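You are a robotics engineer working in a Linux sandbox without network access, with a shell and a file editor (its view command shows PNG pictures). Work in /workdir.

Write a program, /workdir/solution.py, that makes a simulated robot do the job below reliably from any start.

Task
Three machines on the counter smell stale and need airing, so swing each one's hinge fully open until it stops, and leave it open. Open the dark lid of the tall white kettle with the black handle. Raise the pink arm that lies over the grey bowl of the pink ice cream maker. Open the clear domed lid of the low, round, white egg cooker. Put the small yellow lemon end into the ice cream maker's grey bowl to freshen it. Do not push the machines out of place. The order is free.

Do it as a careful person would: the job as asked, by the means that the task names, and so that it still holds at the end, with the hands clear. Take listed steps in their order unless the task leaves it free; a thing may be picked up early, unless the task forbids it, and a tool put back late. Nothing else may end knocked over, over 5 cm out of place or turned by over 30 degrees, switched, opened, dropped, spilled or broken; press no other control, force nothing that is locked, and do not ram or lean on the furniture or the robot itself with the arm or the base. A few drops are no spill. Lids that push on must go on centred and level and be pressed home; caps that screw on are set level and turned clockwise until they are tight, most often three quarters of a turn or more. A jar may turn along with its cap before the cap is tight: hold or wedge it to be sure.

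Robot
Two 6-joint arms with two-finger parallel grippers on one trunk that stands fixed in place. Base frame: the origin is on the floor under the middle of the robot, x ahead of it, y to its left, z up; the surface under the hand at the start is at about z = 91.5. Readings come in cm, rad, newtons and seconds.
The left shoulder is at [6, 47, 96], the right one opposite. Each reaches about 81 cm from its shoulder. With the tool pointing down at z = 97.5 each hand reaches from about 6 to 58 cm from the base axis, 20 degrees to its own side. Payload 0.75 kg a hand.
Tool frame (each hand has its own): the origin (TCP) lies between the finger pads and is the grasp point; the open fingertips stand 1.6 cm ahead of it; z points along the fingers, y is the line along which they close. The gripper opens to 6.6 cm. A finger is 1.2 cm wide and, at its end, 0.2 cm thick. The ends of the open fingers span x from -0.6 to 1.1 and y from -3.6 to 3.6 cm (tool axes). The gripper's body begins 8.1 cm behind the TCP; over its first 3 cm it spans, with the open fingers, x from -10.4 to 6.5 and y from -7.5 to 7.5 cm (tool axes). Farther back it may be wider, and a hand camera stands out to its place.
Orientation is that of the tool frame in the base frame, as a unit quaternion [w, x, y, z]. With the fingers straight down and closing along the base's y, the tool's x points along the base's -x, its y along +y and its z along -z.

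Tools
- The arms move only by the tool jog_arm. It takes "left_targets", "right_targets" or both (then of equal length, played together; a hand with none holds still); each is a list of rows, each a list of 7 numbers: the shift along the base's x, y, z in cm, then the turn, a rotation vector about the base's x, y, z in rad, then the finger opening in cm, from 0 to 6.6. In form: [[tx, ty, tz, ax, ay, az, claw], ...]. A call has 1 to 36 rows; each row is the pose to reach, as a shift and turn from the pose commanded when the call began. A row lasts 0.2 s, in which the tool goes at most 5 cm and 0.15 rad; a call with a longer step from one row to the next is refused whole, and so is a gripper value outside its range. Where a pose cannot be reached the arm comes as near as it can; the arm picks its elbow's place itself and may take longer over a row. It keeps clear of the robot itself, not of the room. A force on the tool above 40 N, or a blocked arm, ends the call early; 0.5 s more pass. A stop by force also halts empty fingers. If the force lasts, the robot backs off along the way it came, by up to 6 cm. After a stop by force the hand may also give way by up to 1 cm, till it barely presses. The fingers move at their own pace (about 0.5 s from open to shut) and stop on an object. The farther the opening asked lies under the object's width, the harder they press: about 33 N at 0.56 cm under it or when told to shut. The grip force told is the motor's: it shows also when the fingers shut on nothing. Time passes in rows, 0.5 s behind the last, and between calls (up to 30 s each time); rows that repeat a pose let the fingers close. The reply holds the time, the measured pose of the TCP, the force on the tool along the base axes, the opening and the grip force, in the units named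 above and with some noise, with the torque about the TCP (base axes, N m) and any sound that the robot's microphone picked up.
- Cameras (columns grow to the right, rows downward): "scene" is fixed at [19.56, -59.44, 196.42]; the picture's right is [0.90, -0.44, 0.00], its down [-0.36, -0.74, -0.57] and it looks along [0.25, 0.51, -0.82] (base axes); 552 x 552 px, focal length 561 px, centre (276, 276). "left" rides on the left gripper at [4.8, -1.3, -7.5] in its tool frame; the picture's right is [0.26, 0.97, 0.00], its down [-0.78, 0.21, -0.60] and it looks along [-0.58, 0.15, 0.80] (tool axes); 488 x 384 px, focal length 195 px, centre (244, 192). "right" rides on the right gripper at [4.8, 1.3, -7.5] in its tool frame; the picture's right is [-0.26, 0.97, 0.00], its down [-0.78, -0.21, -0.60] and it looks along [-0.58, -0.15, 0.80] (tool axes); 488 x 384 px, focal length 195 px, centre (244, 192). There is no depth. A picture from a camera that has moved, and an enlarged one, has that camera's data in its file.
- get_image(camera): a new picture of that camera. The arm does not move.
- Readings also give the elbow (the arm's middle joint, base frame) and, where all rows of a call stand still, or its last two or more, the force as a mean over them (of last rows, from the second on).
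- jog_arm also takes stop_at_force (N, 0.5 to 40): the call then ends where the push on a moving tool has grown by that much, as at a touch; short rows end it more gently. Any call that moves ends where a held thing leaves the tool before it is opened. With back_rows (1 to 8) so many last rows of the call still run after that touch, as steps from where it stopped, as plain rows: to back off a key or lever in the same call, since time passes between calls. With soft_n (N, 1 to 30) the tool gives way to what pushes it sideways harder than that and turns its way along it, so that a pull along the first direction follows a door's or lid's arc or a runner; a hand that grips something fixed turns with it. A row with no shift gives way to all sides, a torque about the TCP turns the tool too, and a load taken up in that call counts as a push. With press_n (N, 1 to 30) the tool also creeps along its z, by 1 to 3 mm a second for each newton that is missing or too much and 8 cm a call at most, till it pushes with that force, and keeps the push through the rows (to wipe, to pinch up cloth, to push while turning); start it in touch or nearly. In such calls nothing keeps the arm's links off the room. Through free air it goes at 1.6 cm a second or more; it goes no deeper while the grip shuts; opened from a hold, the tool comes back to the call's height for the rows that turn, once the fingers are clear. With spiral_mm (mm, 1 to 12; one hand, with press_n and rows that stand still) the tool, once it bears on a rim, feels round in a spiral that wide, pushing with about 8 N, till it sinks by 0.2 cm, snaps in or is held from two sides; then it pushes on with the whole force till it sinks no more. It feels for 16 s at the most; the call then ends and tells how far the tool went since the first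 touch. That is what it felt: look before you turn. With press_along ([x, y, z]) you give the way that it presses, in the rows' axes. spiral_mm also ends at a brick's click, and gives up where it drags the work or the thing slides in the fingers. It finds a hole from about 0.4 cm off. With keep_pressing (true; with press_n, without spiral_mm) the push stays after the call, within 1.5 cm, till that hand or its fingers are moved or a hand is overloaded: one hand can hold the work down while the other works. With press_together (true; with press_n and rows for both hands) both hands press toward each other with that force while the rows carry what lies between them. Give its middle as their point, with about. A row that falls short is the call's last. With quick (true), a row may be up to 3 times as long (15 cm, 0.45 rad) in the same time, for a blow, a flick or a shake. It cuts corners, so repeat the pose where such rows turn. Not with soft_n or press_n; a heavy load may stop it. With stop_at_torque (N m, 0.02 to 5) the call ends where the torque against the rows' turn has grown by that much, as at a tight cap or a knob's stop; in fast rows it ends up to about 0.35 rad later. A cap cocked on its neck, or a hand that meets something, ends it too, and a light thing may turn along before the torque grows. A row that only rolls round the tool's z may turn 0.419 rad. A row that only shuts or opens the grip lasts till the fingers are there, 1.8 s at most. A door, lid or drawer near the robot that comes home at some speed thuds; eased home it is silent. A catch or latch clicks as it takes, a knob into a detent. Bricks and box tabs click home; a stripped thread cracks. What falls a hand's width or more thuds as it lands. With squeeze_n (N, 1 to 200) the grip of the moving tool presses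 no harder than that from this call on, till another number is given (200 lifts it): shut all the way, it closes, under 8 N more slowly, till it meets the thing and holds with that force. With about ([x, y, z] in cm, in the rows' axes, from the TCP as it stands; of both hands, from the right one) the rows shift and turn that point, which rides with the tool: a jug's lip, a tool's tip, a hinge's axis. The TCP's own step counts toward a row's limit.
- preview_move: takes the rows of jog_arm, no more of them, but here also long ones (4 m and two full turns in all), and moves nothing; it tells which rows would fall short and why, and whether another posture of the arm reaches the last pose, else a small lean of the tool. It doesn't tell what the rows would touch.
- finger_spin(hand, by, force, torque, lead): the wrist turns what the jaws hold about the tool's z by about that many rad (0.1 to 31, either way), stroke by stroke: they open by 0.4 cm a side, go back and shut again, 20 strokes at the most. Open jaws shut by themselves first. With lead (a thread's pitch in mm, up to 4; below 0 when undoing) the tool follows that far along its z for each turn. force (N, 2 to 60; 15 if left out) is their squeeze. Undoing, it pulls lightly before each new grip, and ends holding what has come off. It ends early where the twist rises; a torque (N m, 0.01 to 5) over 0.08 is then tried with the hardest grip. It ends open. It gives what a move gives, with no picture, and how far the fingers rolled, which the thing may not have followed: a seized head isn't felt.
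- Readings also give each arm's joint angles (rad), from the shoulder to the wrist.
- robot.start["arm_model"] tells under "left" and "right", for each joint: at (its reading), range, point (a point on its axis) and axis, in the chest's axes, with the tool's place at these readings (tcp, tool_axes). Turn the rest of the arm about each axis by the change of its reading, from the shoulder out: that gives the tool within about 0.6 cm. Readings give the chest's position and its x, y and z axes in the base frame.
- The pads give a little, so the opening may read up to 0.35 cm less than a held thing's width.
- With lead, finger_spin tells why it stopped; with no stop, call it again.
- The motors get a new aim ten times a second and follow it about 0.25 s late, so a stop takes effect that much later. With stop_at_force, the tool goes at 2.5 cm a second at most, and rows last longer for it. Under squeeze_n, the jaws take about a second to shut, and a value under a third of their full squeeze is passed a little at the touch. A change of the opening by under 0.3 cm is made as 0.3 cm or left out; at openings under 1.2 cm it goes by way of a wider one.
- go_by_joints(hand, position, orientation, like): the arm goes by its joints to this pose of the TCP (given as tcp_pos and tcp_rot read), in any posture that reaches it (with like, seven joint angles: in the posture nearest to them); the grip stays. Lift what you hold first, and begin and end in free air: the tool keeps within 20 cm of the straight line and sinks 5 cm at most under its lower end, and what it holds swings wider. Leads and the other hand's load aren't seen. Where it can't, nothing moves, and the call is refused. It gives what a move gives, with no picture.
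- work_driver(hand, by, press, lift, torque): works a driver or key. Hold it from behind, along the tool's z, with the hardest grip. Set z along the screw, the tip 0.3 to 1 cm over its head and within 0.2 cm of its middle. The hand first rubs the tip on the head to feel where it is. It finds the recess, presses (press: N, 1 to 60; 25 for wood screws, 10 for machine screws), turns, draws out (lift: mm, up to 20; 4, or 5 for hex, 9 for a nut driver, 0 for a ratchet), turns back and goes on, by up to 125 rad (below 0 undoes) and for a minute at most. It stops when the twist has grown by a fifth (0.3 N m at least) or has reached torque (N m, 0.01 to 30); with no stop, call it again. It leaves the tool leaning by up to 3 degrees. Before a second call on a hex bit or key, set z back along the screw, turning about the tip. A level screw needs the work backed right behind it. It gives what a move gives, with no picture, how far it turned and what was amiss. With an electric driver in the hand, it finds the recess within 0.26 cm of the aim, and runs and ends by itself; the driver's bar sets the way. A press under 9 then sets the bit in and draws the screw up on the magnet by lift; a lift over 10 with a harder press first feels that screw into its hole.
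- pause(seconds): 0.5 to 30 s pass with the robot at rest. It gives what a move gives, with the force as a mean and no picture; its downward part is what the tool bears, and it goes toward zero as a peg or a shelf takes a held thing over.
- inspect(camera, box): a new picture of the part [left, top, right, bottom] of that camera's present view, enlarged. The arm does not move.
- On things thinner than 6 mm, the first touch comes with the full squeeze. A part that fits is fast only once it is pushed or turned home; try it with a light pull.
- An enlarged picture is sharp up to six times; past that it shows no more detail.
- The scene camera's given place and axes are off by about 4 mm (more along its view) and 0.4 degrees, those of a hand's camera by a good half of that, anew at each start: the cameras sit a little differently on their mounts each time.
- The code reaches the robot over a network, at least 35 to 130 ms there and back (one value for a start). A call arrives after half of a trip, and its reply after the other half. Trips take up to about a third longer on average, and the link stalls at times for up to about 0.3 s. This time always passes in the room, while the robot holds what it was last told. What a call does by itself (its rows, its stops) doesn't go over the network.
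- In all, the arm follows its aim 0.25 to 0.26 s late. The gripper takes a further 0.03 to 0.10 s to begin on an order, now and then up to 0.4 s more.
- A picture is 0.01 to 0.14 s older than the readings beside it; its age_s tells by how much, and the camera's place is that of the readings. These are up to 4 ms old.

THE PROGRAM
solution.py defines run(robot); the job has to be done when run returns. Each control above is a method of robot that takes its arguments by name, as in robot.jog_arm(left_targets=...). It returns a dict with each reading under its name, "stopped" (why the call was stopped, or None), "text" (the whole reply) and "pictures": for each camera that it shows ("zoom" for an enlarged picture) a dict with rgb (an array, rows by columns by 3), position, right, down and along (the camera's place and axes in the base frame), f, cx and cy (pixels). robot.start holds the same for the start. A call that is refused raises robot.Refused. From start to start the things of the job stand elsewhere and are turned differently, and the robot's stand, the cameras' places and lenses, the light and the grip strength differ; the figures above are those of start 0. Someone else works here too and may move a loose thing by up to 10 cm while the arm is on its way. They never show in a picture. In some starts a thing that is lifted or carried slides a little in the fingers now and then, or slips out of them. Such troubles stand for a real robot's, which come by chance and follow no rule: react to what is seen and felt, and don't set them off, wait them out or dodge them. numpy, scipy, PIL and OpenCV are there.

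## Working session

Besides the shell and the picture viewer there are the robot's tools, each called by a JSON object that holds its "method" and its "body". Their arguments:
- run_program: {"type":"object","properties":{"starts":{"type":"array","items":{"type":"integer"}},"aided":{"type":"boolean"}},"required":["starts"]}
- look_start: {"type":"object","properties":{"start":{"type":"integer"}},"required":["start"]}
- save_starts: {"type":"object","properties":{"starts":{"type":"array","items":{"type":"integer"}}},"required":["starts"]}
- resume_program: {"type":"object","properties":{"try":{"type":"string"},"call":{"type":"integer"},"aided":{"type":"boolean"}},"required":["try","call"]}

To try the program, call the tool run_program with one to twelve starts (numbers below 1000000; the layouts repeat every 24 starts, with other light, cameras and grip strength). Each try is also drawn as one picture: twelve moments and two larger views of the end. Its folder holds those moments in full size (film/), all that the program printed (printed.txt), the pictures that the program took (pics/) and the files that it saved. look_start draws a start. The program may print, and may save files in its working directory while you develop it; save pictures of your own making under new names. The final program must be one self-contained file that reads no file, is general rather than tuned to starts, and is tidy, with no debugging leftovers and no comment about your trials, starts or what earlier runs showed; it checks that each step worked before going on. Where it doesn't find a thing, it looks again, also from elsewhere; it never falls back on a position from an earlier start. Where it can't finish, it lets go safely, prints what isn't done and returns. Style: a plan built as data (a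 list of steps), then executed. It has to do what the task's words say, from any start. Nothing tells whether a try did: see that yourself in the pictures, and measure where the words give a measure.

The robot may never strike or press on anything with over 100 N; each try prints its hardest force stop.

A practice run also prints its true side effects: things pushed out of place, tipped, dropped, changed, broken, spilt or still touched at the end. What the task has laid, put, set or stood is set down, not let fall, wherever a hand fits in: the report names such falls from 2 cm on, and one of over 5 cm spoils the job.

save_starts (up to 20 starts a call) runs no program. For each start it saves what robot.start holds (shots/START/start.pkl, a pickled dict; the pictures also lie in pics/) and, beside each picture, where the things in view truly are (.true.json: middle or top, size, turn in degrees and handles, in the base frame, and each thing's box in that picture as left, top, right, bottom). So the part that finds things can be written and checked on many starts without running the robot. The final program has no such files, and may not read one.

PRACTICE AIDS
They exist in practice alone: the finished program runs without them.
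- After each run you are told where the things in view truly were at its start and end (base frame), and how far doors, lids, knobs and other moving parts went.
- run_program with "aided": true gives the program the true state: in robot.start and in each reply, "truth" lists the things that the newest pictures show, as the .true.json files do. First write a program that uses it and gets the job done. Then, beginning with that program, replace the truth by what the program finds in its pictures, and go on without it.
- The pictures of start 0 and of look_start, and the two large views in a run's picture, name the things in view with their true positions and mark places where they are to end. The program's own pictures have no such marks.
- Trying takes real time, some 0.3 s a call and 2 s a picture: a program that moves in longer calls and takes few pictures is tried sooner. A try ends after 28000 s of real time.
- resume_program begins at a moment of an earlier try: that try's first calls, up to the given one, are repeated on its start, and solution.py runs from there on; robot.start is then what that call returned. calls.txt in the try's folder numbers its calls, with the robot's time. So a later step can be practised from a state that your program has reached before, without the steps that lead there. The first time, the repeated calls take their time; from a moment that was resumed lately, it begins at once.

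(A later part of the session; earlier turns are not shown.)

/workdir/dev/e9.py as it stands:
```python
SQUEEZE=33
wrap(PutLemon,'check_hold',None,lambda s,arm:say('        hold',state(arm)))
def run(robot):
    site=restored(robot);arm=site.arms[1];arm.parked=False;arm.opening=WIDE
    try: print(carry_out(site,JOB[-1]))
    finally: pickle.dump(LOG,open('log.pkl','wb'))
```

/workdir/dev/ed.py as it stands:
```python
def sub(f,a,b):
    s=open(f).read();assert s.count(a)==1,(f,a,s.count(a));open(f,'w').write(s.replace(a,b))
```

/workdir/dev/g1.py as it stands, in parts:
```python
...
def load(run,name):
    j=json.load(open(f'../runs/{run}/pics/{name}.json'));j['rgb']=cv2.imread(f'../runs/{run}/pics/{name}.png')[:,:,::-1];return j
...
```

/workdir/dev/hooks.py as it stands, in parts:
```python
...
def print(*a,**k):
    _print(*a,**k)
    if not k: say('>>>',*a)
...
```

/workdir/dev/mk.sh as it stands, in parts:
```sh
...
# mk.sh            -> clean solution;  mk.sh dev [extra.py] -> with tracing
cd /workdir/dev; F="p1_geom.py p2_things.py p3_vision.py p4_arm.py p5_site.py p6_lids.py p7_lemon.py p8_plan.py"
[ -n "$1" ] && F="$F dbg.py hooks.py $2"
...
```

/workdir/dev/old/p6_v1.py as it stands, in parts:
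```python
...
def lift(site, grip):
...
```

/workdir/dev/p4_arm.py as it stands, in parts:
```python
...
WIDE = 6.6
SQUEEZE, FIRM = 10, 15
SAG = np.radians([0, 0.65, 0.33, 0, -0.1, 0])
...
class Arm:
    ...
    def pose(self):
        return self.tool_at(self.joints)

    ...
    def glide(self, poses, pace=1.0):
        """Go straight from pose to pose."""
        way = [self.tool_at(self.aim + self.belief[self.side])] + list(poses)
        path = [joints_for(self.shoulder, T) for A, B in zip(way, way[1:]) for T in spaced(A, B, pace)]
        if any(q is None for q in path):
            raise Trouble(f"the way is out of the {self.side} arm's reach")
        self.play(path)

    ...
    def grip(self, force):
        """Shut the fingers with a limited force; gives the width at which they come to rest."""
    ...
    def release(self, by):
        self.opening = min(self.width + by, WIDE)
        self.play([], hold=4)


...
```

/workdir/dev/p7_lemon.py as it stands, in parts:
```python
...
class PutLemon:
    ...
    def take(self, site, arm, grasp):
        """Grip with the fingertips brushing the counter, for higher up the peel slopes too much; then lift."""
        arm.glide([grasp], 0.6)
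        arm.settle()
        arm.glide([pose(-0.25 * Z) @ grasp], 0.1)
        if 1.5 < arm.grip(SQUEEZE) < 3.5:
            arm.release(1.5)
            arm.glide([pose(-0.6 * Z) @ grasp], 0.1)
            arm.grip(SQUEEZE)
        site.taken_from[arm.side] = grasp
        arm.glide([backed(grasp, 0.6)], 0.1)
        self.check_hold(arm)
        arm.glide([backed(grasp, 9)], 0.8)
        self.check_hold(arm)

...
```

```bash
cd /workdir/dev; cat p5_site.py p6_lids.py
```

```text
# ------------------------------------------------------- seeing and moving

YAW, ANGLE = 2, 3


def backed(T, by, up=0):
    """A tool pose drawn back along the fingers, and raised toward the hand's back."""
    return T @ pose((-up, 0, -by))


class Site:
    """The robot, with what it believes about the counter before it."""

    def __init__(self, robot):
        self.robot, self.belief = robot, Belief()
        self.arms = [Arm(robot, side, self.belief) for side in ("left", "right")]
        self.belief.reset("scene", [0.4, 0.4, 0.7] + [0.008] * 3)
        self.found, self.confirmed, self.taken_from, self.recent = [], [], {}, deque(maxlen=8)

    @property
    def things(self):
        return [self.belief.thing(shape) for shape in self.found]

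    def arms_near(self, place):
        return sorted(self.arms, key=lambda arm: np.linalg.norm(arm.shoulder - place))

    def look(self, arm=None):
        """A new picture from an arm's camera or else the scene's, with the camera's pose as a function of the state."""
        name = arm.side if arm else "scene"
        view, slots = View(self.robot.get_image(camera=name)["pictures"][name]), self.belief.slots
        self.belief.reset("jitter", [0.06] * 3 + [0.003] * 3)
        if arm:
            self.belief.loosen(name, np.full(6, 0.001))
            told, mount = arm.told_joints, inverse(arm.tool_at(arm.told_joints)) @ view.told_frame

        def camera(state):
            error = state[slots[name + " camera" if arm else name]] + state[slots["jitter"]]
            frame = arm.tool_at(told + state[slots[name]]) @ mount if arm else view.told_frame
            return frame @ pose(error[:3], error[3:])

        view.camera = camera
        self.recent.append(view)
        self.align(view)
        return view

    def align(self, view):
        view.frame = view.camera(self.belief.mean)
        view.blockers = [placed for arm in self.arms for placed in arm.pieces(arm.joints, arm.width)
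                         if placed[0].distance(apply(inverse(placed[1]), view.eye)) > 0.8]

    def absorb(self, view, shape=None, part=None, values=()):
        """Learn from a view if it shows the shape; for a part of its state that is in doubt, each value is tried."""
        belief = deepcopy(self.belief)
        match = belief.match(view, view.camera, self.found)
        if part:
            slot = belief.slots[shape.name][part]
            belief.reset_part(shape.name, part, match.mean[slot], 150)
            starts = np.tile(match.mean, (len(values) + 1, 1))
            starts[1:, slot] = values
            match = max((belief.refine(view, view.camera, self.found, start) for start in starts), key=lambda m: m.merit)
        needed = [(shape.name, swings) for swings in ((False, True) if part == ANGLE else (False,))] if shape else []
        seen = match.merit > 10 and all(match.scores.get(owner, 0) > (0.3 if owner[1] else 0.4) for owner in needed)
        if seen:
            self.belief.mean, self.belief.spread = match.mean, match.spread
        self.align(view)
        return seen

    def overviews(self, hands_first=False):
        """Views of the counter: the scene camera's, and each hand's from high up before the counter's edge."""
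        if not hands_first:
            yield self.look()
        for arm in reversed(self.arms):
            for y, heading in ((0.55, 30), (0.85, 10)):
                arm.opening = WIDE
                self.travel(arm, aimed((22, y * arm.shoulder[1], COUNTER + 33), heading * arm.sign, 75))
                yield self.look(arm)
        self.park()
        yield self.look()

    def discover(self, shapes, hands_first=False):
        """Search view after view until each of the machines is found."""
        for view in self.overviews(hands_first):
            if self.found:
                self.absorb(view)
            for shape in shapes:
                score, place = (0, None) if shape in self.found else view.search(shape, self.things)
                if score > 0.2:
                    self.belief.reset(shape.name, [4, 4, 10, 0.3], [*place, 0])
                    match = self.belief.refine(view, view.camera, self.found + [shape], self.belief.mean)
                    if match.scores.get((shape.name, False), 0) > 0.4:
                        self.belief.mean, self.belief.spread = match.mean, match.spread
                        self.found.append(shape)
                    self.align(view)
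            if all(shape in self.found for shape in shapes):
                return
        raise Trouble("not found: " + ", ".join(shape.name for shape in shapes if shape not in self.found))

    def inspect(self, shape):
        """Measure a machine with a hand's camera, from one place after another until it is seen."""
        if shape not in self.found:
            self.discover([shape], hands_first=True)
        target = apply(self.belief.thing(shape).frame, Z * (shape.hinge[2] / 2 + 8))
        arm = self.arms_near(target)[0]
        bearing = np.degrees(np.arctan2(*(target - arm.shoulder)[1::-1]))
        known = shape in self.confirmed
        doubt = (ANGLE, np.arange(0, shape.travel + 6, 8)) if known else (YAW, np.arange(-165, 180, 30))
        for turned, pitch in ((0, 55), (25, 60), (-25, 60), (0, 70)):
            T = aimed(target, bearing + turned, pitch) @ pose((6, 0, -20))
            if arm.reaches([T]) and clearance(arm.pieces(arm.solve(T), WIDE), self.things) > 3:
                arm.opening = WIDE
                self.travel(arm, T)
                if self.absorb(self.look(arm), shape, *doubt):
                    self.confirmed += [] if known else [shape]
                    return self.belief.thing(shape)
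        if known:
            self.belief.loosen(shape.name, [1.5, 1.5, 8, 0])
        else:
            self.found.remove(shape)
        raise Trouble(f"the {shape.name} is not seen from near")

    def travel(self, arm, T, pace=3.0):
        """Swing the joints to a pose, by a way that keeps clear of the machines; the other arm makes room."""
        self.park(but=arm)
        start, goal, things = arm.joints, arm.solve(T), self.things
        if goal is None:
            raise Trouble(f"a pose is out of the {arm.side} arm's reach")

        def room(q):
            return clearance(arm.pieces(q, max(arm.opening, arm.width)), things)

        def drawn_back(q, by):
            return joints_for(arm.shoulder, pose(by) @ arm.tool_at(q))

        def steps(a, b):
            fine = [arm.tool_at(q) for q in np.linspace(a, b, 9)]
            moves = np.array([difference(B, A) for A, B in zip(fine, fine[1:])])
            count = 8 * max(np.linalg.norm(moves[:, :3], axis=1).max() / pace,
                            np.linalg.norm(moves[:, 3:], axis=1).max() / 0.1)
            return list(np.linspace(a, b, int(count) + 2)[1:])

        needed = min(2.5, room(start) - 0.3, room(goal) - 0.3)
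        routes = [[]] + [route for by in ((-4, 0, 4), (-10, 0, 2), (-2, 0, 10), (-12, 0, 10))
                         for a, b in [(drawn_back(start, by), drawn_back(goal, by))] for route in ([b], [a], [a, b])]
        for route in routes + [[arm.solve(self.rest_pose(arm))]]:
            if any(q is None or q[2] < 0.55 or q[4] > JOINT_RANGE[4, 1] for q in route):
                continue
            way = [start, *route, goal]
            path = [q for a, b in zip(way, way[1:]) for q in steps(a, b)]
            if all(room(q) >= needed for q in path):
                arm.trim, arm.parked = np.zeros(6), False
                return arm.play(path)
        raise Trouble(f"the {arm.side} arm has no clear way")

    def rest_pose(self, arm):
        return aimed((arm.shoulder[0] + 17, arm.shoulder[1], COUNTER + 22), 0, 85)

    def park(self, but=None):
        for arm in self.arms:
            if arm is not but and not arm.parked:
                self.travel(arm, self.rest_pose(arm))
                arm.parked = True

    def let_go(self):
        """After trouble: put back what is carried, open the fingers and draw them away."""
        for arm in self.arms:
            grasp = self.taken_from.pop(arm.side, None)
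            if grasp is not None and arm.grip(SQUEEZE) > 1.5:
                self.travel(arm, backed(grasp, 9))
                arm.glide([backed(grasp, 0.5)])
                arm.release(2)
                arm.glide([backed(grasp, 9)])
            if arm.opening < arm.width - 0.5:
                arm.release(2)
            if not arm.parked and clearance(arm.pieces(arm.joints, arm.width), self.things) < 2:
                arm.glide([backed(arm.pose, 6)])


# -------------------------------------------------------------------- lids
# A stroke moves a lid on from any angle under its limit. It gives its tool
# poses for a heading, from one clear of the machine to one clear of it again.

@dataclass(frozen=True)
class Lift:
    """A grip on a lid's handle. Heading and pitches are in the lid's frame, so that the
    fingers' closing line stays fixed to the lid and the handle only pivots about it."""
    limit: float
    headings: tuple
    point: tuple
    width: float
    pitches: tuple
    angle: float

    @property
    def opening(self):
        return min(self.width + 2.5, WIDE)

    def poses(self, thing, heading):
        arc = [replace(thing, angle=angle).lid_frame
               @ backed(aimed(self.point, heading, np.interp(angle, (0, self.angle), self.pitches)), 0.5)
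               for angle in np.linspace(thing.angle, self.angle, 12)]
        return [backed(arc[0], 5, 1), *arc, backed(arc[-1], 3.5, 1.5)]

    def perform(self, arm, poses):
        before, *arc, after = poses
        arm.glide([before, backed(arc[0], 0, 0.3), arc[0]])
        arm.settle()
        if abs(arm.grip(FIRM) - self.width) > 0.7:
            raise Trouble("the fingers missed the handle")
        arm.glide(arc[1:], 0.7)
        arm.release(2)
        arm.glide([after])


@dataclass(frozen=True)
class Push:
    """A fingertip's push on a lid's inside, from lead degrees short of it to a little beyond its stop."""
    limit: float
    headings: tuple
    point: tuple
    opening: float
    pitch: float
    lead: float
    beyond: float

    def tool(self, thing, heading, tip, pitch):
        finger = np.sign(heading) * (self.opening / 2 + 0.1) if self.opening else 0
        return thing.frame @ aimed(tip, heading, pitch) @ pose((-0.1, -finger, -1.6))

    def arc(self, thing, heading, start):
        return [self.tool(thing, heading, apply(turn(Y, angle, thing.shape.hinge), self.point), self.pitch)
                for angle in np.linspace(start, thing.shape.travel + self.beyond, 12)]

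    def poses(self, thing, heading):
        arc = self.arc(thing, heading, thing.angle - self.lead)
        return [backed(arc[0], 6), *arc, backed(arc[-1], 10)]

    def perform(self, arm, poses):
        before, *arc, after = poses
        arm.glide([before, backed(arc[0], 3)])
        arm.settle()
        arm.glide(arc, 0.5)
        arm.settle()
        arm.glide([backed(arc[-1], 1.5)], 0.3)
        arm.glide([after], 1.5)


@dataclass(frozen=True)
class Pry(Push):
    """A push that begins under a shut lid. The lower finger goes in at the spout and levers the lid
    off its catch, while its back, on the rim, holds the light kettle down. Lever: tip's x, z and pitch."""
    lever: tuple

    def tool(self, thing, heading, tip, pitch):
        across = 2.7 * np.tan(np.radians(heading))
        return thing.frame @ aimed(np.add(tip, across * Y), heading, pitch, -90) @ pose((-0.3, -WIDE / 2, -1.6))

    def poses(self, thing, heading):
        if thing.angle > 2 * self.lead:
            return super().poses(thing, heading)
        way = [self.tool(thing, heading, (x, 0, z), pitch) for x, z, pitch in self.lever]
        way += self.arc(thing, heading, 2 * self.lead)
        return [backed(way[0], 6), *way, backed(way[-1], 8)]


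@dataclass(frozen=True)
class OpenLid:
    """Step: swing a machine's hinge open up to its stop."""
    goal: str
    shape: Shape
    strokes: tuple
    attempts: int = 5

    def is_done(self, site):
        return site.inspect(self.shape).angle > self.shape.travel - 4

    def act(self, site):
        shape, thing = self.shape, site.belief.thing(self.shape)
        stroke = next(stroke for stroke in self.strokes if thing.angle < stroke.limit)
        arm, heading = self.choose(site, stroke, thing)
        arm.opening = stroke.opening
        site.travel(arm, stroke.poses(thing, heading)[0])
        site.absorb(site.look(arm), shape)
        try:
            stroke.perform(arm, stroke.poses(site.belief.thing(shape), heading))
            site.belief.reset_part(shape.name, ANGLE, getattr(stroke, "angle", shape.travel), 3)
        finally:
            site.belief.loosen(shape.name, [0.3, 0.3, 2, 0])

    def choose(self, site, stroke, thing):
        """The arm and the heading for which all poses are in reach and clear of the other machines."""
        others = [other for other in site.things if other.shape is not self.shape]
        for arm in site.arms_near(thing.frame[:3, 3]):
            for heading in stroke.headings:
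                poses = stroke.poses(thing, heading)
                if arm.reaches(poses) and all(clearance(arm.pieces(arm.solve(T), WIDE), others) > 1 for T in poses):
                    return arm, heading
        raise Trouble(f"no arm gets at the {self.shape.name}")
```

```bash
cd /workdir/runs; head -c 700 018_start14/calls.txt; echo; for r in 015_start4 016_start1 016_start5 016_start6 016_start8 018_start{9,10,11,12,13,14,15,16}; do echo == $r; awk '/grasp/{f=1} f' $r/trace.txt | grep -E "grip|release|settled right \[ 5|left the|hold" | cut -c1-120 | head -14; done
```

```text
1 0.1 s get_image
2 16.6 s jog_arm
3 16.7 s get_image
4 22.6 s jog_arm
5 22.7 s get_image
6 24.9 s jog_arm
7 25.9 s jog_arm
8 26.9 s jog_arm
9 27.9 s jog_arm
10 35.7 s jog_arm
11 40.3 s jog_arm
12 41.3 s jog_arm
13 42.3 s jog_arm
14 44.2 s jog_arm
15 46.0 s jog_arm
16 50.5 s jog_arm
17 50.5 s get_image
18 55.8 s jog_arm
19 58.8 s jog_arm
20 58.9 s get_image
21 64.3 s jog_arm
22 64.4 s get_image
23 67.4 s jog_arm
24 68.4 s jog_arm
25 69.4 s jog_arm
26 71.5 s jog_arm
27 72.9 s jog_arm
28 78.1 s jog_arm
29 79.7 s jog_arm
30 81.3 s jog_arm
31 84.5 s jog_arm
32 84.6 s get_image
33 93.2 s jog_arm
34 93.3 s get_image
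35 95.6 s jog_arm
36 96.6 s jog_arm
37 97.6 s jog_arm
38 98.5 s jog_arm
39 106.3 s
== 015_start4
== 016_start1
        grip right [ 32.17 -33.16  93.24] err [-0.02 -0.06 -0.06] w 3.63 3.7
        settled right [ 55.53 -38.17 108.04] err [-0.02 -0.02  0.04] w 3.64
        release right [ 55.55 -38.25 102.9 ] err [-0.19 -0.04  0.4 ] w 3.64
== 016_start5
        grip right [ 33.3  -34.3   93.39] err [0.25 0.26 0.09] w 3.64 4.6
        settled right [ 55.46 -33.54 107.95] err [-0.04 -0.09 -0.05] w 3.64
        release right [ 55.48 -33.79 102.67] err [-0.21 -0.27  0.17] w 3.64
== 016_start6
        grip right [ 36.96 -31.98  93.59] err [0.23 0.02 0.2 ] w 3.53 4.6
        settled right [ 55.43 -38.07 107.92] err [-0.08 -0.2  -0.08] w 3.53
        release right [ 55.62 -38.18 102.78] err [-0.09 -0.24  0.28] w 3.53
== 016_start8
        grip right [ 35.74 -39.45  93.35] err [0.16 0.01 0.05] w 3.72 5.3
        settled right [ 54.44 -39.04 107.95] err [-0.06  0.11 -0.05] w 3.72
        release right [ 54.63 -39.05 102.64] err [-0.05  0.18  0.14] w 3.72
== 018_start9
        grip right [ 33.13 -27.5   93.11] err [-0.04 -0.06 -0.11] w 3.78 4.8
        settled right [ 55.56 -38.35 108.03] err [ 0.13 -0.04  0.03] w 3.8
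        release right [ 55.54 -38.44 102.32] err [-0.08 -0.07 -0.18] w 3.8
== 018_start10
        grip right [ 37.87 -37.34  93.02] err [-0.17 -0.07 -0.25] w 3.64 4.3
        settled right [ 55.2  -38.89 108.06] err [ 0.11 -0.01  0.06] w 3.64
        release right [ 55.38 -39.02 102.46] err [ 0.11 -0.07 -0.04] w 3.64
== 018_start11
        grip right [ 33.77 -27.52  93.15] err [-0.16  0.   -0.07] w 3.84 3.4
        settled right [ 55.74 -38.47 108.19] err [0.03 0.03 0.19] w 3.84
        release right [ 55.86 -38.56 102.87] err [-0.05  0.02  0.37] w 3.84
== 018_start12
        grip right [ 35.31 -28.46  93.09] err [ 0.08  0.02 -0.13] w 3.8 5.4
        settled right [ 55.26 -38.54 108.03] err [ 0.06 -0.1   0.03] w 3.8
        release right [ 55.16 -38.43 102.77] err [-0.23  0.08  0.27] w 3.8
== 018_start13
        grip right [ 37.61 -27.12  93.15] err [-0.06  0.07 -0.07] w 3.81 4.2
        settled right [ 54.96 -39.56 107.89] err [-0.04  0.06 -0.11] w 3.81
        release right [ 54.94 -39.76 102.8 ] err [-0.25 -0.07  0.3 ] w 3.81
== 018_start14
        grip right [ 32.03 -29.65  93.34] err [-0.2  -0.    0.12] w 3.71 4.2
    ! ['stopped in row 11 (right hand): the held thing left the tool; the commanded pose is now the measured one']
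>>> Trying to put the lemon end into the ice cream maker's bowl: the right arm was stopped: stopped in row 11 (right han
        grip right [ 32.02 -29.52 101.15] err [ 0.02 -0.03  0.  ] w 0.0 0.0
        grip right [ 38.1  -33.69  93.32] err [ 0.03 -0.12  0.03] w 3.59 3.2
    ! ['stopped in row 6 (right hand): the held thing left the tool; the commanded pose is now the measured one']
>>> Trying to put the lemon end into the ice cream maker's bowl: the right arm was stopped: stopped in row 6 (right hand
        grip right [ 37.16 -33.54  97.48] err [0. 0. 0.] w 0.0 10.4
        grip right [ 38.19 -33.86  93.38] err [0.24 0.04 0.09] w 3.55 3.8
    ! ['heard: thud', 'stopped in row 11 (right hand): the held thing left the tool; the commanded pose is now the measu
>>> Trying to put the lemon end into the ice cream maker's bowl: the right arm was stopped: stopped in row 11 (right han
        grip right [ 38.07 -34.3  117.61] err [0. 0. 0.] w 0.0 13.1
        grip right [ 38.41 -29.02  93.1 ] err [-0.06  0.21 -0.12] w 4.6 3.2
        release right [ 38.41 -29.02  93.1 ] err [-0.06  0.21 -0.12] w 4.6
== 018_start15
        grip right [ 30.92 -25.26  93.21] err [-0.02 -0.04 -0.01] w 4.55 4.1
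        grip right [ 30.9  -25.14 102.19] err [-0.04  0.08 -0.03] w 0.0 16.4
        grip right [ 31.03 -25.18  93.14] err [-0.02 -0.05 -0.08] w 3.82 5.3
        settled right [ 56.12 -38.53 107.83] err [ 0.01 -0.11 -0.17] w 3.8
        release right [ 56.17 -38.44 102.62] err [-0.13  0.04  0.12] w 3.8
== 018_start16
        grip right [ 39.02 -44.17  93.45] err [-0.12  0.11  0.18] w 3.42 3.9
        release right [ 39.02 -44.17  93.45] err [-0.12  0.11  0.18] w 3.42
        grip right [ 39.11 -44.03  92.99] err [-0.03  0.25  0.13] w 3.69 3.7
        settled right [ 55.33 -38.69 108.05] err [ 0.05 -0.16  0.05] w 3.66
        release right [ 55.37 -38.6  103.02] err [-0.1   0.    0.52] w 3.66
```

```bash
cd /workdir; python3 - <<'E'
import json,glob
for s in (0,4,14):
    for f in glob.glob(f'shots/{s}/pics/*scene*.true.json')[:1]:
        for t in json.load(open(f)):
            if 'lemon' in t['name']: print(s,t)
E
ls shots/0 shots/0/pics
```

```text
shots/0:
pics
start.pkl

shots/0/pics:
000_left.json
000_left.png
000_left.true.json
000_right.json
000_right.png
000_right.true.json
000_scene.json
000_scene.png
000_scene.true.jsonTraceback (most recent call last):
  File "<stdin>", line 5, in <module>
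TypeError: string indices must be integers, not 'str'
```

```bash
cd /workdir/dev; python3 - <<'E'
from ed import sub
sub('p4_arm.py','SQUEEZE, FIRM = 10, 15','GENTLE, SNUG, FIRM = 4, 10, 15')
sub('p5_site.py','arm.grip(SQUEEZE) > 1.5','arm.grip(GENTLE) > 1.5')
sub('p7_lemon.py','''        """Grip with the fingertips brushing the counter, for higher up the peel slopes too much; then lift."""''','''        """Grip with the fingertips brushing the counter and lift with a gentle hold, lest the sloping peel pop out."""''')
sub('p7_lemon.py','''        if 1.5 < arm.grip(SQUEEZE) < 3.5:
            arm.release(1.5)
            arm.glide([pose(-0.6 * Z) @ grasp], 0.1)
            arm.grip(SQUEEZE)
''','''        if 1.5 < arm.grip(SNUG) < 3.5:
            arm.release(1.5)
            arm.glide([pose(-0.6 * Z) @ grasp], 0.1)
            arm.grip(SNUG)
        arm.grip(GENTLE)
''')
E
sed -i '1d' e9.py; cat e9.py; ./mk.sh dev "res.py e9.py"
```

```text
wrap(PutLemon,'check_hold',None,lambda s,arm:say('        hold',state(arm)))
def run(robot):
    site=restored(robot);arm=site.arms[1];arm.parked=False;arm.opening=WIDE
    try: print(carry_out(site,JOB[-1]))
    finally: pickle.dump(LOG,open('log.pkl','wb'))
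```

{"method": "resume_program", "body": {"try": "018_start14", "call": 74, "aided": true}}

```text
start 14: the program ran to its end; ended at 244 s after 34 calls; force stops 0; side effects: none; picture: runs/020_start14/film.png
truly, at the start (base frame, cm): kettle lid middle [42.3, 12.2, 111.4], turned to -0.0 degrees (shut 0.0, open 82.0); ice cream maker arm middle [57.5, -38.0, 112.1], turned to -0.0 degrees (shut 0.0, open 95.0); egg cooker lid middle [41.9, -11.0, 104.7], turned to -0.0 degrees (shut 0.0, open 100.0); lemon end middle [32.9, -29.1, 92.6], turned 95.0 degrees; freezer bowl middle [52.1, -38.0, 103.0], turned -90.0 degrees; brown egg middle [32.0, -52.1, 94.1], turned 57.0 degrees; brown egg middle [38.4, -52.1, 94.1], turned 57.0 degrees; brown egg middle [32.0, -57.3, 94.1], turned 57.0 degrees; carrot end middle [36.0, 37.5, 93.5], turned 90.0 degrees; ice cream maker switch middle [43.6, -43.2, 94.9], turned to -0.0 degrees (shut 0.0, open 18.0); brown egg middle [38.4, -57.3, 94.1], turned 57.0 degrees; egg tray middle [35.5, -57.0, 92.6], turned 90.0 degrees; scrap dish middle [36.0, 35.5, 93.3], turned 90.0 degrees; brown egg middle [32.0, -62.5, 94.1], turned 57.0 degrees; brown egg middle [38.4, -62.5, 94.1], turned 57.0 degrees; ice cream dasher middle [54.0, -38.0, 103.5], turned to 0.0 degrees (shut 0.0, open 360.0)
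truly, at the end (base frame, cm): kettle lid middle [42.4, 6.9, 117.1], turned to 82.0 degrees (shut 0.0, open 82.0); ice cream maker arm middle [66.3, -38.0, 118.9], turned to 95.0 degrees (shut 0.0, open 95.0); egg cooker lid middle [57.8, -10.9, 107.1], turned to 100.0 degrees (shut 0.0, open 100.0); lemon end middle [56.3, -38.7, 100.0], turned 75.0 degrees; freezer bowl middle [52.1, -38.0, 103.0], turned -90.0 degrees; ice cream dasher middle [58.0, -38.0, 123.2], turned to 0.0 degrees (shut 0.0, open 360.0); ice cream maker switch middle [43.6, -43.2, 94.9], turned to -0.0 degrees (shut 0.0, open 18.0); ice cream maker middle [55.0, -38.0, 101.0], turned -90.0 degrees; carrot end middle [36.0, 37.5, 93.5], turned 90.0 degrees; brown egg middle [38.4, -52.1, 94.1], turned 57.0 degrees; scrap dish middle [36.0, 35.5, 93.3], turned 90.0 degrees; brown egg middle [32.0, -52.1, 94.1], turned 57.0 degrees; egg cooker middle [42.8, -10.9, 95.3], turned -90.0 degrees; egg cooker switch middle [33.5, -10.9, 94.1], turned to -0.0 degrees (shut 0.0, open 18.0); brown egg middle [38.4, -57.3, 94.1], turned 57.0 degrees; brown egg middle [32.0, -57.3, 94.1], turned 57.0 degrees
truly, parts that move: kettle lid turns from 0 (shut) to 82 (open) degrees: -0 at the start, -0 to 82 on the way, 82 at the end; ice cream maker arm turns from 0 (shut) to 95 (open) degrees: -0 at the start, -0 to 95 on the way, 95 at the end; egg cooker lid turns from 0 (shut) to 100 (open) degrees: -0 at the start, -0 to 100 on the way, 100 at the end; ice cream maker switch turns from 0 (shut) to 18 (open) degrees: -0 at the start, -0 to -0 on the way, -0 at the end; ice cream dasher turns from 0 (shut) to 360 (open) degrees: 0 at the start, 0 to 0 on the way, 0 at the end; egg cooker switch turns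 from 0 (shut) to 18 (open) degrees: -0 at the start, -0 to -0 on the way, -0 at the end; cereal cabinet drawer slides from 0 (shut) to 360 (open) mm: -0 at the start, -0 to -0 on the way, -0 at the end
True
```

```bash
cd /workdir; cat runs/020_start14/trace.txt | cut -c1-160 | grep -E "grip|release|hold|!|bowl|grasp|spots"
```

```text
      in bowl False
      spots 1 [(0.9, [32.24, -29.61])] [32.9, -29.1, 92.6]
      grasp (array([  34.,   -3.,  119.,    0.,   64., -146.]), array([-0., -0., -1.]), 'room 5.0')
      spots 2 [(0.95, [32.34, -29.67])] [32.9, -29.1, 92.6]
      spots 3 [(0.97, [32.34, -29.68])] [32.9, -29.1, 92.6]
        grip right [ 32.28 -29.67  93.01] err [0.04 0.01 0.04] w 3.71 9.3
        grip right [ 32.28 -29.67  93.01] err [0.04 0.01 0.04] w 3.74 6.0
        hold right [ 32.25 -29.73  93.88] err [ 0.   -0.05  0.06] w 3.74
        hold right [ 32.05 -29.71 102.32] err [-0.19 -0.03  0.1 ] w 3.74
        hold right [ 48.9  -36.7  112.77] err [ 0.27  0.27 -0.22] w 3.71
        release right [ 55.25 -39.15 102.61] err [0.03 0.22 0.11] w 3.71
      in bowl True
```

```bash
cd /workdir/runs; grep -h "NOT SEEN" 016_start*/trace.txt 018_start*/trace.txt | grep -E "kettle|egg|ice" | cut -c1-170; echo; cat 018_start12/trace.txt | cut -c1-170 | grep -v settled; cat ../dev/p3_vision.py
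```

```text
   92 look 7 right NOT SEEN 155 egg co [0.0, 0.68] [ 41.68 -10.89   0.46  48.17] (49.3, [50.8, -10.9, 99.3])
   99 look 8 right NOT SEEN 171 egg co [0.22, 0.69] [42.07 -6.19  1.26 45.25] (46.6, [51.0, -5.9, 99.3])
   96 look 7 right NOT SEEN 147 egg co [0.0, 0.67] [ 41.4  -10.49   0.41  46.81] (48.6, [50.8, -11.0, 99.3])
   94 look 7 right NOT SEEN 173 egg co [0.0, 0.74] [ 41.57 -11.3   -1.21  47.81] (48.9, [50.8, -11.0, 99.3])
   89 look 7 right NOT SEEN 157 egg co [0.0, 0.75] [ 41.52 -11.43  -0.4   47.61] (48.8, [50.7, -11.0, 99.3])
   90 look 7 right NOT SEEN 142 egg co [0.0, 0.64] [ 41.9  -11.15   0.14  47.17] (49.0, [50.7, -10.9, 99.3])
  117 look 9 right NOT SEEN 134 egg co [0.0, 0.67] [ 41.47 -11.24   0.75  46.61] (48.2, [50.7, -10.9, 99.3])
   89 look 7 right NOT SEEN 149 egg co [0.0, 0.67] [ 41.91 -11.77  -0.31  47.05] (48.3, [50.9, -10.9, 99.3])
   93 look 7 right NOT SEEN 163 egg co [0.0, 0.74] [ 41.54 -11.6   -0.16  47.92] (48.9, [50.9, -10.9, 99.3])
   92 look 7 right NOT SEEN 160 egg co [0.06, 0.67] [ 42.41 -11.04   2.3   45.87] (47.5, [51.1, -10.8, 99.3])
   89 look 7 right NOT SEEN 147 egg co [0.0, 0.65] [ 41.65 -10.99  -0.89  47.67] (49.2, [50.8, -11.0, 99.3])
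   54 look 4 left NOT SEEN -21 kettle [0.52, 0.48] [ 41.83  12.61 271.04   1.08] (82.0, [42.2, 6.3, 111.4])
  121 look 9 right NOT SEEN 157 egg co [0.0, 0.66] [ 41.76 -10.69  -0.74  45.98] (47.7, [50.8, -11.0, 99.3])

      search kettle 0.29 [ 43.  12. 272.]
      search egg cooker 0.46 [ 42.6 -11.    0. ]
      search ice cream maker 0.45 [ 54.4 -38.    0. ]
      found [('kettle', [42.7, 12.5, 269.7, -0.1]), ('egg co', [42.3, -11.2, -1.2, -0.0]), ('ice cr', [54.3, -38.1, -0.3, 0.0])] [{'ket': 0.79}, {'ket': 0.79, 'egg': 0.74
   16 look 1 left ok 121 (next 110) kettle [0.71, 0.73] [ 42.55  12.16 270.19  -0.18] (-0.0, [42.2, 6.3, 111.4])
   22 look 2 left ok 164 kettle [0.65, 0.84] [ 41.68  11.99 270.21  -0.17] (-0.0, [42.2, 6.3, 111.4])
   51 look 3 left ok 118 (next 113) kettle [0.71, 0.54] [ 41.76  11.8  270.37  72.4 ] (81.8, [42.3, 6.1, 111.4])
   57 look 4 left ok 125 kettle [0.65, 0.53] [ 41.83  11.85 269.95  73.1 ] (81.8, [42.3, 6.1, 111.4])
   74 look 5 left ok 119 (next 117) kettle [0.7, 0.66] [ 41.84  11.76 270.26  81.74] (81.9, [42.3, 6.1, 111.4])
   82 look 6 right ok 182 (next 163) egg co [0.74, 0.53] [ 41.57 -11.42   1.13   0.16] (-0.0, [50.8, -11.0, 99.3])
   88 look 7 right ok 256 egg co [0.83, 0.62] [ 41.5  -11.34   0.75   0.08] (-0.0, [50.8, -11.0, 99.3])
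        grip right [ 39.15 -11.28 110.03] err [-0.04  0.09  0.34] w 2.72 12.7
        release right [ 49.88 -11.09 114.69] err [-0.26  0.14  0.33] w 2.72
  108 look 8 right ok 194 (next 183) egg co [0.72, 0.57] [ 41.49 -11.37   0.64  46.09] (48.2, [50.7, -10.9, 99.3])
  117 look 9 right NOT SEEN 134 egg co [0.0, 0.67] [ 41.47 -11.24   0.75  46.61] (48.2, [50.7, -10.9, 99.3])
  147 look 10 right ok 192 (next 183) egg co [0.72, 0.58] [ 41.55 -11.25   0.84  98.67] (100.0, [50.8, -10.9, 99.3])
  152 look 11 right ok 124 (next 37) ice cr [0.78, 0.81] [ 53.55 -37.98   0.17  -0.14] (-0.0, [65.0, -38.0, 111.5])
  157 look 12 right ok 98 ice cr [0.76, 0.91] [ 53.53 -37.87   0.28  -0.13] (-0.0, [65.0, -38.0, 111.5])
        grip right [ 49.66 -37.7  112.65] err [-0.09  0.19  0.07] w 5.2 15.9
        release right [ 56.31 -37.65 124.04] err [-0.18  0.21  0.04] w 5.2
  173 look 13 right ok 146 (next 117) ice cr [0.79, 0.91] [ 53.5  -37.86   0.46  56.32] (56.0, [65.0, -38.0, 111.5])
  178 look 14 right ok 62 ice cr [0.66, 0.75] [ 53.5  -37.83   0.35  55.82] (56.0, [65.0, -38.0, 111.5])
  202 look 15 right ok 147 (next 131) ice cr [0.79, 0.76] [ 53.52 -37.86   0.23  94.43] (95.0, [65.0, -38.0, 111.5])
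  213 look 16 right ok 175 ice cr [0.81, 0.61] [ 53.52 -37.85   0.13  94.42] (95.0, [65.0, -38.0, 111.5])
      in bowl False
      spots 17 [(0.85, [35.29, -28.5])] [35.8, -28.8, 92.6]
      grasp (array([  32.,    2.,  112.,   -0.,   65., -118.]), array([ 0., -0., -1.]), 'room 3.1')
  220 look 18 right ok 34
      spots 18 [(0.94, [35.29, -28.63])] [35.8, -28.8, 92.6]
  223 look 19 right ok 10
      spots 19 [(0.97, [35.32, -28.53])] [35.8, -28.8, 92.6]
        grip right [ 35.31 -28.46  93.09] err [ 0.08  0.02 -0.13] w 3.8 5.4
  240 look 20 right ok 139 ice cr [0.84, 0.51] [ 53.51 -37.83   0.13  94.46] (95.0, [65.0, -38.0, 111.5])
        release right [ 55.16 -38.43 102.77] err [-0.23  0.08  0.27] w 3.8
  260 look 21 right ok 176 ice cr [0.81, 0.64] [ 53.52 -37.83   0.11  94.46] (95.0, [65.0, -38.0, 111.5])
      in bowl True
  269 look 22 right ok 146 (next 123) ice cr [0.77, 0.75] [ 53.5  -37.84   0.09  94.32] (95.0, [65.0, -38.0, 111.5])
  274 look 23 right ok 196 (next 183) egg co [0.72, 0.6] [ 41.41 -10.81   0.74  99.72] (100.0, [50.8, -10.9, 99.3])
  283 look 24 left ok 122 (next 122) kettle [0.68, 0.5] [ 41.65  12.37 270.12  71.72] (81.9, [42.3, 6.1, 111.4])
  289 look 25 left ok 101 kettle [0.53, 0.46] [ 41.66  12.36 270.08  70.89] (81.9, [42.3, 6.1, 111.4])
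  308 look 26 left ok 123 (next 123) kettle [0.68, 0.69] [ 41.76  12.39 270.05  81.74] (81.9, [42.3, 6.1, 111.4])
>>> Done: find the machines
>>> Done: open the kettle's lid
>>> Done: open the egg cooker's lid
>>> Done: raise the ice cream maker's arm
>>> Done: put the lemon end into the ice cream maker's bowl
>>> Done: draw the hands back
joints [ 0.3 -1.6  1.5 -0.8  1.  -2.7] [-0.5 -0.4  0.5  2.1  0.8  1.3]


# ------------------------------------------------------------------ vision

class View:
    """A picture, its camera, and the pieces that may stand in its way."""

    def __init__(self, picture, blockers=()):
        self.rgb, self.blockers = np.asarray(picture["rgb"], np.float32), list(blockers)
        self.f, self.centre = picture["f"], np.array([picture["cx"], picture["cy"]])
        self.size = np.array(self.rgb.shape[1::-1])
        axes = np.column_stack([picture[k] for k in ("right", "down", "along")])
        self.frame = self.told_frame = pose(picture["position"], rotvec_of(axes))
        self.soft = cv2.GaussianBlur(np.sqrt(self.rgb + 8), (0, 0), 1.0)
        gy, gx = np.gradient(self.soft, axis=(0, 1))
        xx, yy, xy = (gx * gx).sum(2), (gy * gy).sum(2), (gx * gy).sum(2)
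        self.grain, self.blurred = np.dstack([xx - yy, 2 * xy]) / (xx + yy + 0.15 ** 2)[..., None], {}

    @cached_property
    def shades(self):
        """Logarithms of red, green and blue, relative to those of the picture's plain surfaces."""
        smooth = cv2.GaussianBlur(self.rgb, (0, 0), 0.8) + 6
        plain = smooth[(np.ptp(smooth, axis=2) < 0.35 * smooth.max(2)) & (smooth.min(2) > 50) & (smooth.max(2) < 250)]
        white = np.median(plain / plain[:, 1:2], axis=0) * np.median(plain[:, 1]) if len(plain) > 500 else 150
        return np.log(smooth / white).transpose(2, 0, 1)

    @cached_property
    def tones(self):
        """For each tone of a piece, the pixels that may have it."""
        r, g, b = self.shades
        neutral = (abs(r - g) < 0.14) & (abs(g - b) < 0.25)
        return {"white": neutral & (g > -0.6), "grey": neutral, "dark": g < -0.3,
                "pink": (r - g > 0.14) & (g - b < 0.5 * (r - g)), "red": (r - g > 0.5) & (g - b < 0.5 * (r - g)),
                "yellow": (g - b > 0.4) & (r - g < 0.45 * (g - b)) & (r - g > -0.12)}

    @property
    def eye(self):
        return self.frame[:3, 3]

    def depth(self, points):
        return (points - self.eye) @ self.frame[:3, 2]

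    def project(self, points):
        local = (points - self.eye) @ self.frame[:3, :3]
        return self.centre + self.f * local[..., :2] / np.maximum(local[..., 2:], 0.2)

    def onto_level(self, pixels, z):
        rays = np.concatenate([(pixels - self.centre) / self.f, np.ones_like(pixels[..., :1])], -1)
        rays = rays @ self.frame[:3, :3].T
        return self.eye + rays * (z - self.eye[2]) / rays[..., 2:]

    def shows(self, pixels):
        return ((pixels > 2) & (pixels < self.size - 2)).all(-1)

    def lookup(self, image, pixels):
        index = np.clip(pixels, 0, self.size - 1).astype(int)
        return image[index[..., 1], index[..., 0]]

    def unhidden(self, points, blockers):
        seen = self.shows(self.project(points))
        rays = unit(points - self.eye)
        for piece, T in blockers:
            if piece.flat or piece.clear:
                continue
            sight = apply(T, piece.centre) - self.eye
            near = seen & (sight @ sight - (rays @ sight) ** 2 < piece.radius ** 2)
            if near.any():
                back = inverse(T)
                seen[near] = ~piece.hides(apply(back, points[near]), apply(back, self.eye))
        return seen

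    def shows_bare(self, points):
        """For each point, whether it is seen against nothing but the pale counter or the lemon end."""
        bare = self.tones["grey"] & (self.shades[1] > -0.7) | self.tones["yellow"]
        return self.lookup(bare, self.project(points)) & self.unhidden(points, self.blockers)

    def outline(self, thing, spacing=4, others=()):
        """Visible outline points of a thing, their outward normals in the picture, and their pieces' numbers."""
        placed, found = thing.placed(), [(np.zeros((0, 3)), np.zeros((0, 2)), np.zeros(0, int))]
        for number, (piece, T) in enumerate(placed):
            corners = apply(T, piece.corners)
            corners = corners[self.depth(corners) > 0.5]
            if not piece.drawn or len(corners) < 3:
                continue
            pixels = self.project(corners)
            a = cv2.convexHull(pixels.astype(np.float32), returnPoints=False)[:, 0]
            b = np.roll(a, -1)
            sides = pixels[b] - pixels[a]
            lengths = np.linalg.norm(sides, axis=1) + 1e-9
            starts = np.r_[0, np.cumsum(lengths)]
            along = np.arange(spacing / 2, min(starts[-1], 4000), spacing)
            k = np.searchsorted(starts, along) - 1
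            points = corners[a[k]] + (corners[b[k]] - corners[a[k]]) * ((along - starts[k]) / lengths[k])[:, None]
            seen = self.unhidden(points, [p for p in placed if p[0] is not piece and p[0].name != piece.within])
            normals = sides[k, ::-1] * (1, -1) / lengths[k, None]
            found.append((points[seen], normals[seen], np.full(seen.sum(), number)))
        points, normals, numbers = [np.concatenate(column) for column in zip(*found)]
        seen = self.unhidden(points, self.blockers + [p for other in others for p in other.placed()])
        return points[seen], normals[seen], numbers[seen]

    def agreement(self, pixels, normals, blur):
        """Mean, over the last axis of points, of how well the picture's edges run along an outline."""
        if blur not in self.blurred:
            self.blurred[blur] = cv2.GaussianBlur(self.grain, (0, 0), blur)
        grain = self.lookup(self.blurred[blur], pixels)
        along = grain[..., 0] * (normals[:, 0] ** 2 - normals[:, 1] ** 2) + grain[..., 1] * 2 * normals.prod(1)
        return (along * self.shows(pixels)).sum(-1) / max(len(normals), 1)

    def edge_offsets(self, pixels, normals, reach):
        """Distance along each normal to the likeliest edge, and its weight."""
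        steps = np.arange(-reach - 1, reach + 1.01, 0.5)
        line = pixels[:, None] + normals[:, None] * steps[:, None] - 0.5
        colours = np.stack([map_coordinates(self.soft[..., c], [line[..., 1], line[..., 0]], order=1, mode="nearest")
                            for c in range(3)], -1)
        slope = np.linalg.norm(np.gradient(colours, axis=1), axis=2)
        before, middle, after = slope[:, :-2], slope[:, 1:-1], slope[:, 2:]
        peaks = np.where((middle >= before) & (middle > after), middle, 0)
        best = np.arange(len(pixels)), np.argmax(np.sqrt(peaks) * np.exp(-(steps[1:-1] / reach) ** 2), 1)
        fine = 0.25 * (after - before)[best] / np.maximum((2 * middle - before - after)[best], 1e-6)
        return steps[1:-1][best[1]] + fine.clip(-0.25, 0.25), np.minimum(peaks[best] / 0.12, 1) ** 2

    def best_shift(self, shape, place, reach, step, others):
        """Score and (x, y, yaw) of the best fit of a shape, in edges and tones, within reach of a place."""
        thing = standing(shape, *place)
        scale = self.f / max(self.depth(thing.frame[:3, 3]), 10)
        points, normals, numbers = self.outline(thing, 1.2 * scale, others)
        steps = np.arange(-reach, reach + 0.01, step)
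        shifts = np.array([(x, y, 0) for x in steps for y in steps])
        pixels = self.project(points + shifts[:, None])
        edges = self.agreement(pixels, normals, round(0.35 * step * scale + 0.5, 0)) * len(points) / (len(points) + 30)
        wanted = np.array([piece.tone or "" for piece in shape.pieces])[numbers]
        inside = pixels - 0.5 * scale * normals
        matching = sum(self.lookup(mask, inside[:, wanted == tone]).sum(1) for tone, mask in self.tones.items())
        scores = edges * matching / ((wanted != "").sum() + 10)
        return scores.max(), tuple(place + shifts[scores.argmax()])

    def search(self, shape, others):
        """The best score and place of a shut machine anywhere on the counter."""
        rough = [self.best_shift(shape, (x, y, yaw), 6, 1, others)
                 for x in range(34, 80, 12) for y in range(-66, 67, 12) for yaw in range(0, 360, 45)]
        spots = []
        for _, place in sorted(rough, reverse=True):
            if len(spots) < 3 and all(np.hypot(place[0] - x, place[1] - y) > 3 for x, y in spots):
                spots.append(place[:2])
        return max(self.best_shift(shape, (x, y, yaw), 2, 0.4, others) for x, y in spots for yaw in range(0, 360, 8))


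@dataclass
class Match:
    """A state that lays outlines on a picture's edges, and how well each outline lies."""
    mean: np.ndarray
    spread: np.ndarray
    merit: float
    scores: dict


class Belief:
    """A Kalman filter over the machines' places and the errors of joints and cameras."""

    def __init__(self):
        self.mean, self.spread, self.slots = np.zeros(0), np.zeros((0, 0)), {}

    def __getitem__(self, name):
        return self.mean[self.slots[name]]

    def reset(self, name, deviations, values=0):
        if name not in self.slots:
            self.slots[name] = np.arange(len(deviations)) + len(self.mean)
            self.mean, self.spread = np.pad(self.mean, (0, len(deviations))), np.pad(self.spread, (0, len(deviations)))
        slot = self.slots[name]
        self.mean[slot], self.spread[slot], self.spread[:, slot] = values, 0, 0
        self.loosen(name, deviations)

    def reset_part(self, name, index, value, deviation):
        k = self.slots[name][index]
        self.mean[k], self.spread[k], self.spread[:, k] = value, 0, 0
        self.spread[k, k] = deviation ** 2

    def loosen(self, name, deviations):
        self.spread[self.slots[name], self.slots[name]] += np.square(deviations) + 1e-10

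    def thing(self, shape, state=None):
        return standing(shape, *(self.mean if state is None else state)[self.slots[shape.name]])

    def outlines(self, view, camera, shapes, state, spacing):
        """Outline pixels of the shapes, their normals, their owners, and their motion with the state."""
        view.frame = camera(state)
        things = [self.thing(shape, state) for shape in shapes]
        parts, normals, owners = [], [], []
        for thing in things:
            points, across, numbers = view.outline(thing, spacing, [t for t in things if t is not thing])
            swings = np.array([piece.swings for piece in thing.shape.pieces])[numbers]
            parts.append((apply(inverse(thing.frame), points[~swings]), apply(inverse(thing.lid_frame), points[swings])))
            normals += [across[~swings], across[swings]]
            owners += [(thing.shape.name, flag) for flag in sorted(swings)]

        def pixels_at(state):
            view.frame = camera(state)
            moved = [self.thing(shape, state) for shape in shapes]
            return view.project(np.vstack([np.vstack([apply(t.frame, body), apply(t.lid_frame, lid)])
                                           for t, (body, lid) in zip(moved, parts)]))

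        nearby = np.stack([pixels_at(state + step) for step in 1e-5 * np.eye(len(state))], -1)
        pixels = pixels_at(state)
        return pixels, np.vstack(normals), owners, (nearby - pixels[..., None]) / 1e-5

    def refine(self, view, camera, shapes, state):
        """Pull the outlines onto the picture's edges, weighed against what is believed."""
        prior = inverse(self.spread)
        for reach in (7, 5, 4, 3, 2.5):
            pixels, normals, owners, motion = self.outlines(view, camera, shapes, state, 4)
            if len(pixels) < 12:
                return Match(self.mean, self.spread, -np.inf, {})
            offsets, strength = view.edge_offsets(pixels, normals, reach)
            J, change = np.einsum("ni,nij->nj", normals, motion), np.zeros(len(state))
            for _ in range(4):
                weight = 0.25 * strength / (1 + ((offsets - J @ change) / (0.35 * reach)) ** 2)
                certainty = J.T @ (J * weight[:, None]) + prior
                change = np.linalg.solve(certainty, J.T @ (weight * offsets) - prior @ (state - self.mean))
            state = state + change
        hits = strength * np.exp(-(offsets - J @ change) ** 2 / 2)
        scores = {owner: hits[[o == owner for o in owners]] for owner in set(owners)}
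        surprise = (state - self.mean) @ prior @ (state - self.mean)
        return Match(state, inverse(certainty), (hits - 0.4).sum() - 0.5 * surprise,
                     {owner: own.sum() / max(len(own), 12) for owner, own in scores.items()})

    def match(self, view, camera, shapes, tries=3):
        """The likeliest state in view of a picture: a random search that narrows, then a fine fit."""
        pixels, normals, _, motion = self.outlines(view, camera, shapes, self.mean, 8)
        chance, root = np.random.default_rng(0), np.linalg.cholesky(self.spread)
        draws = np.zeros((1, len(root)))
        for scatter, blur, keep in ((1.4, 5, 150), (0.6, 3.5, 100), (0.3, 2.5, 60), (0.15, 1.5, 300)):
            draws = draws[chance.integers(len(draws), size=2500)]
            draws = draws + scatter * chance.normal(size=draws.shape)
            shifts = np.tensordot(draws, motion @ root, (1, 2))
            best = np.argsort(-view.agreement(pixels + shifts, normals, blur))[:keep]
            draws, shifts = draws[best], shifts[best]
        starts, taken = [self.mean], 0 * pixels
        for _ in range(tries):
            apart = np.linalg.norm(shifts - taken, axis=2).sum(1) > 3 * len(pixels)
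            draws, shifts = draws[apart], shifts[apart]
            if len(draws):
                starts.append(self.mean + root @ draws[0])
                taken = shifts[0]
        return max((self.refine(view, camera, shapes, start) for start in starts), key=lambda m: m.merit)
```

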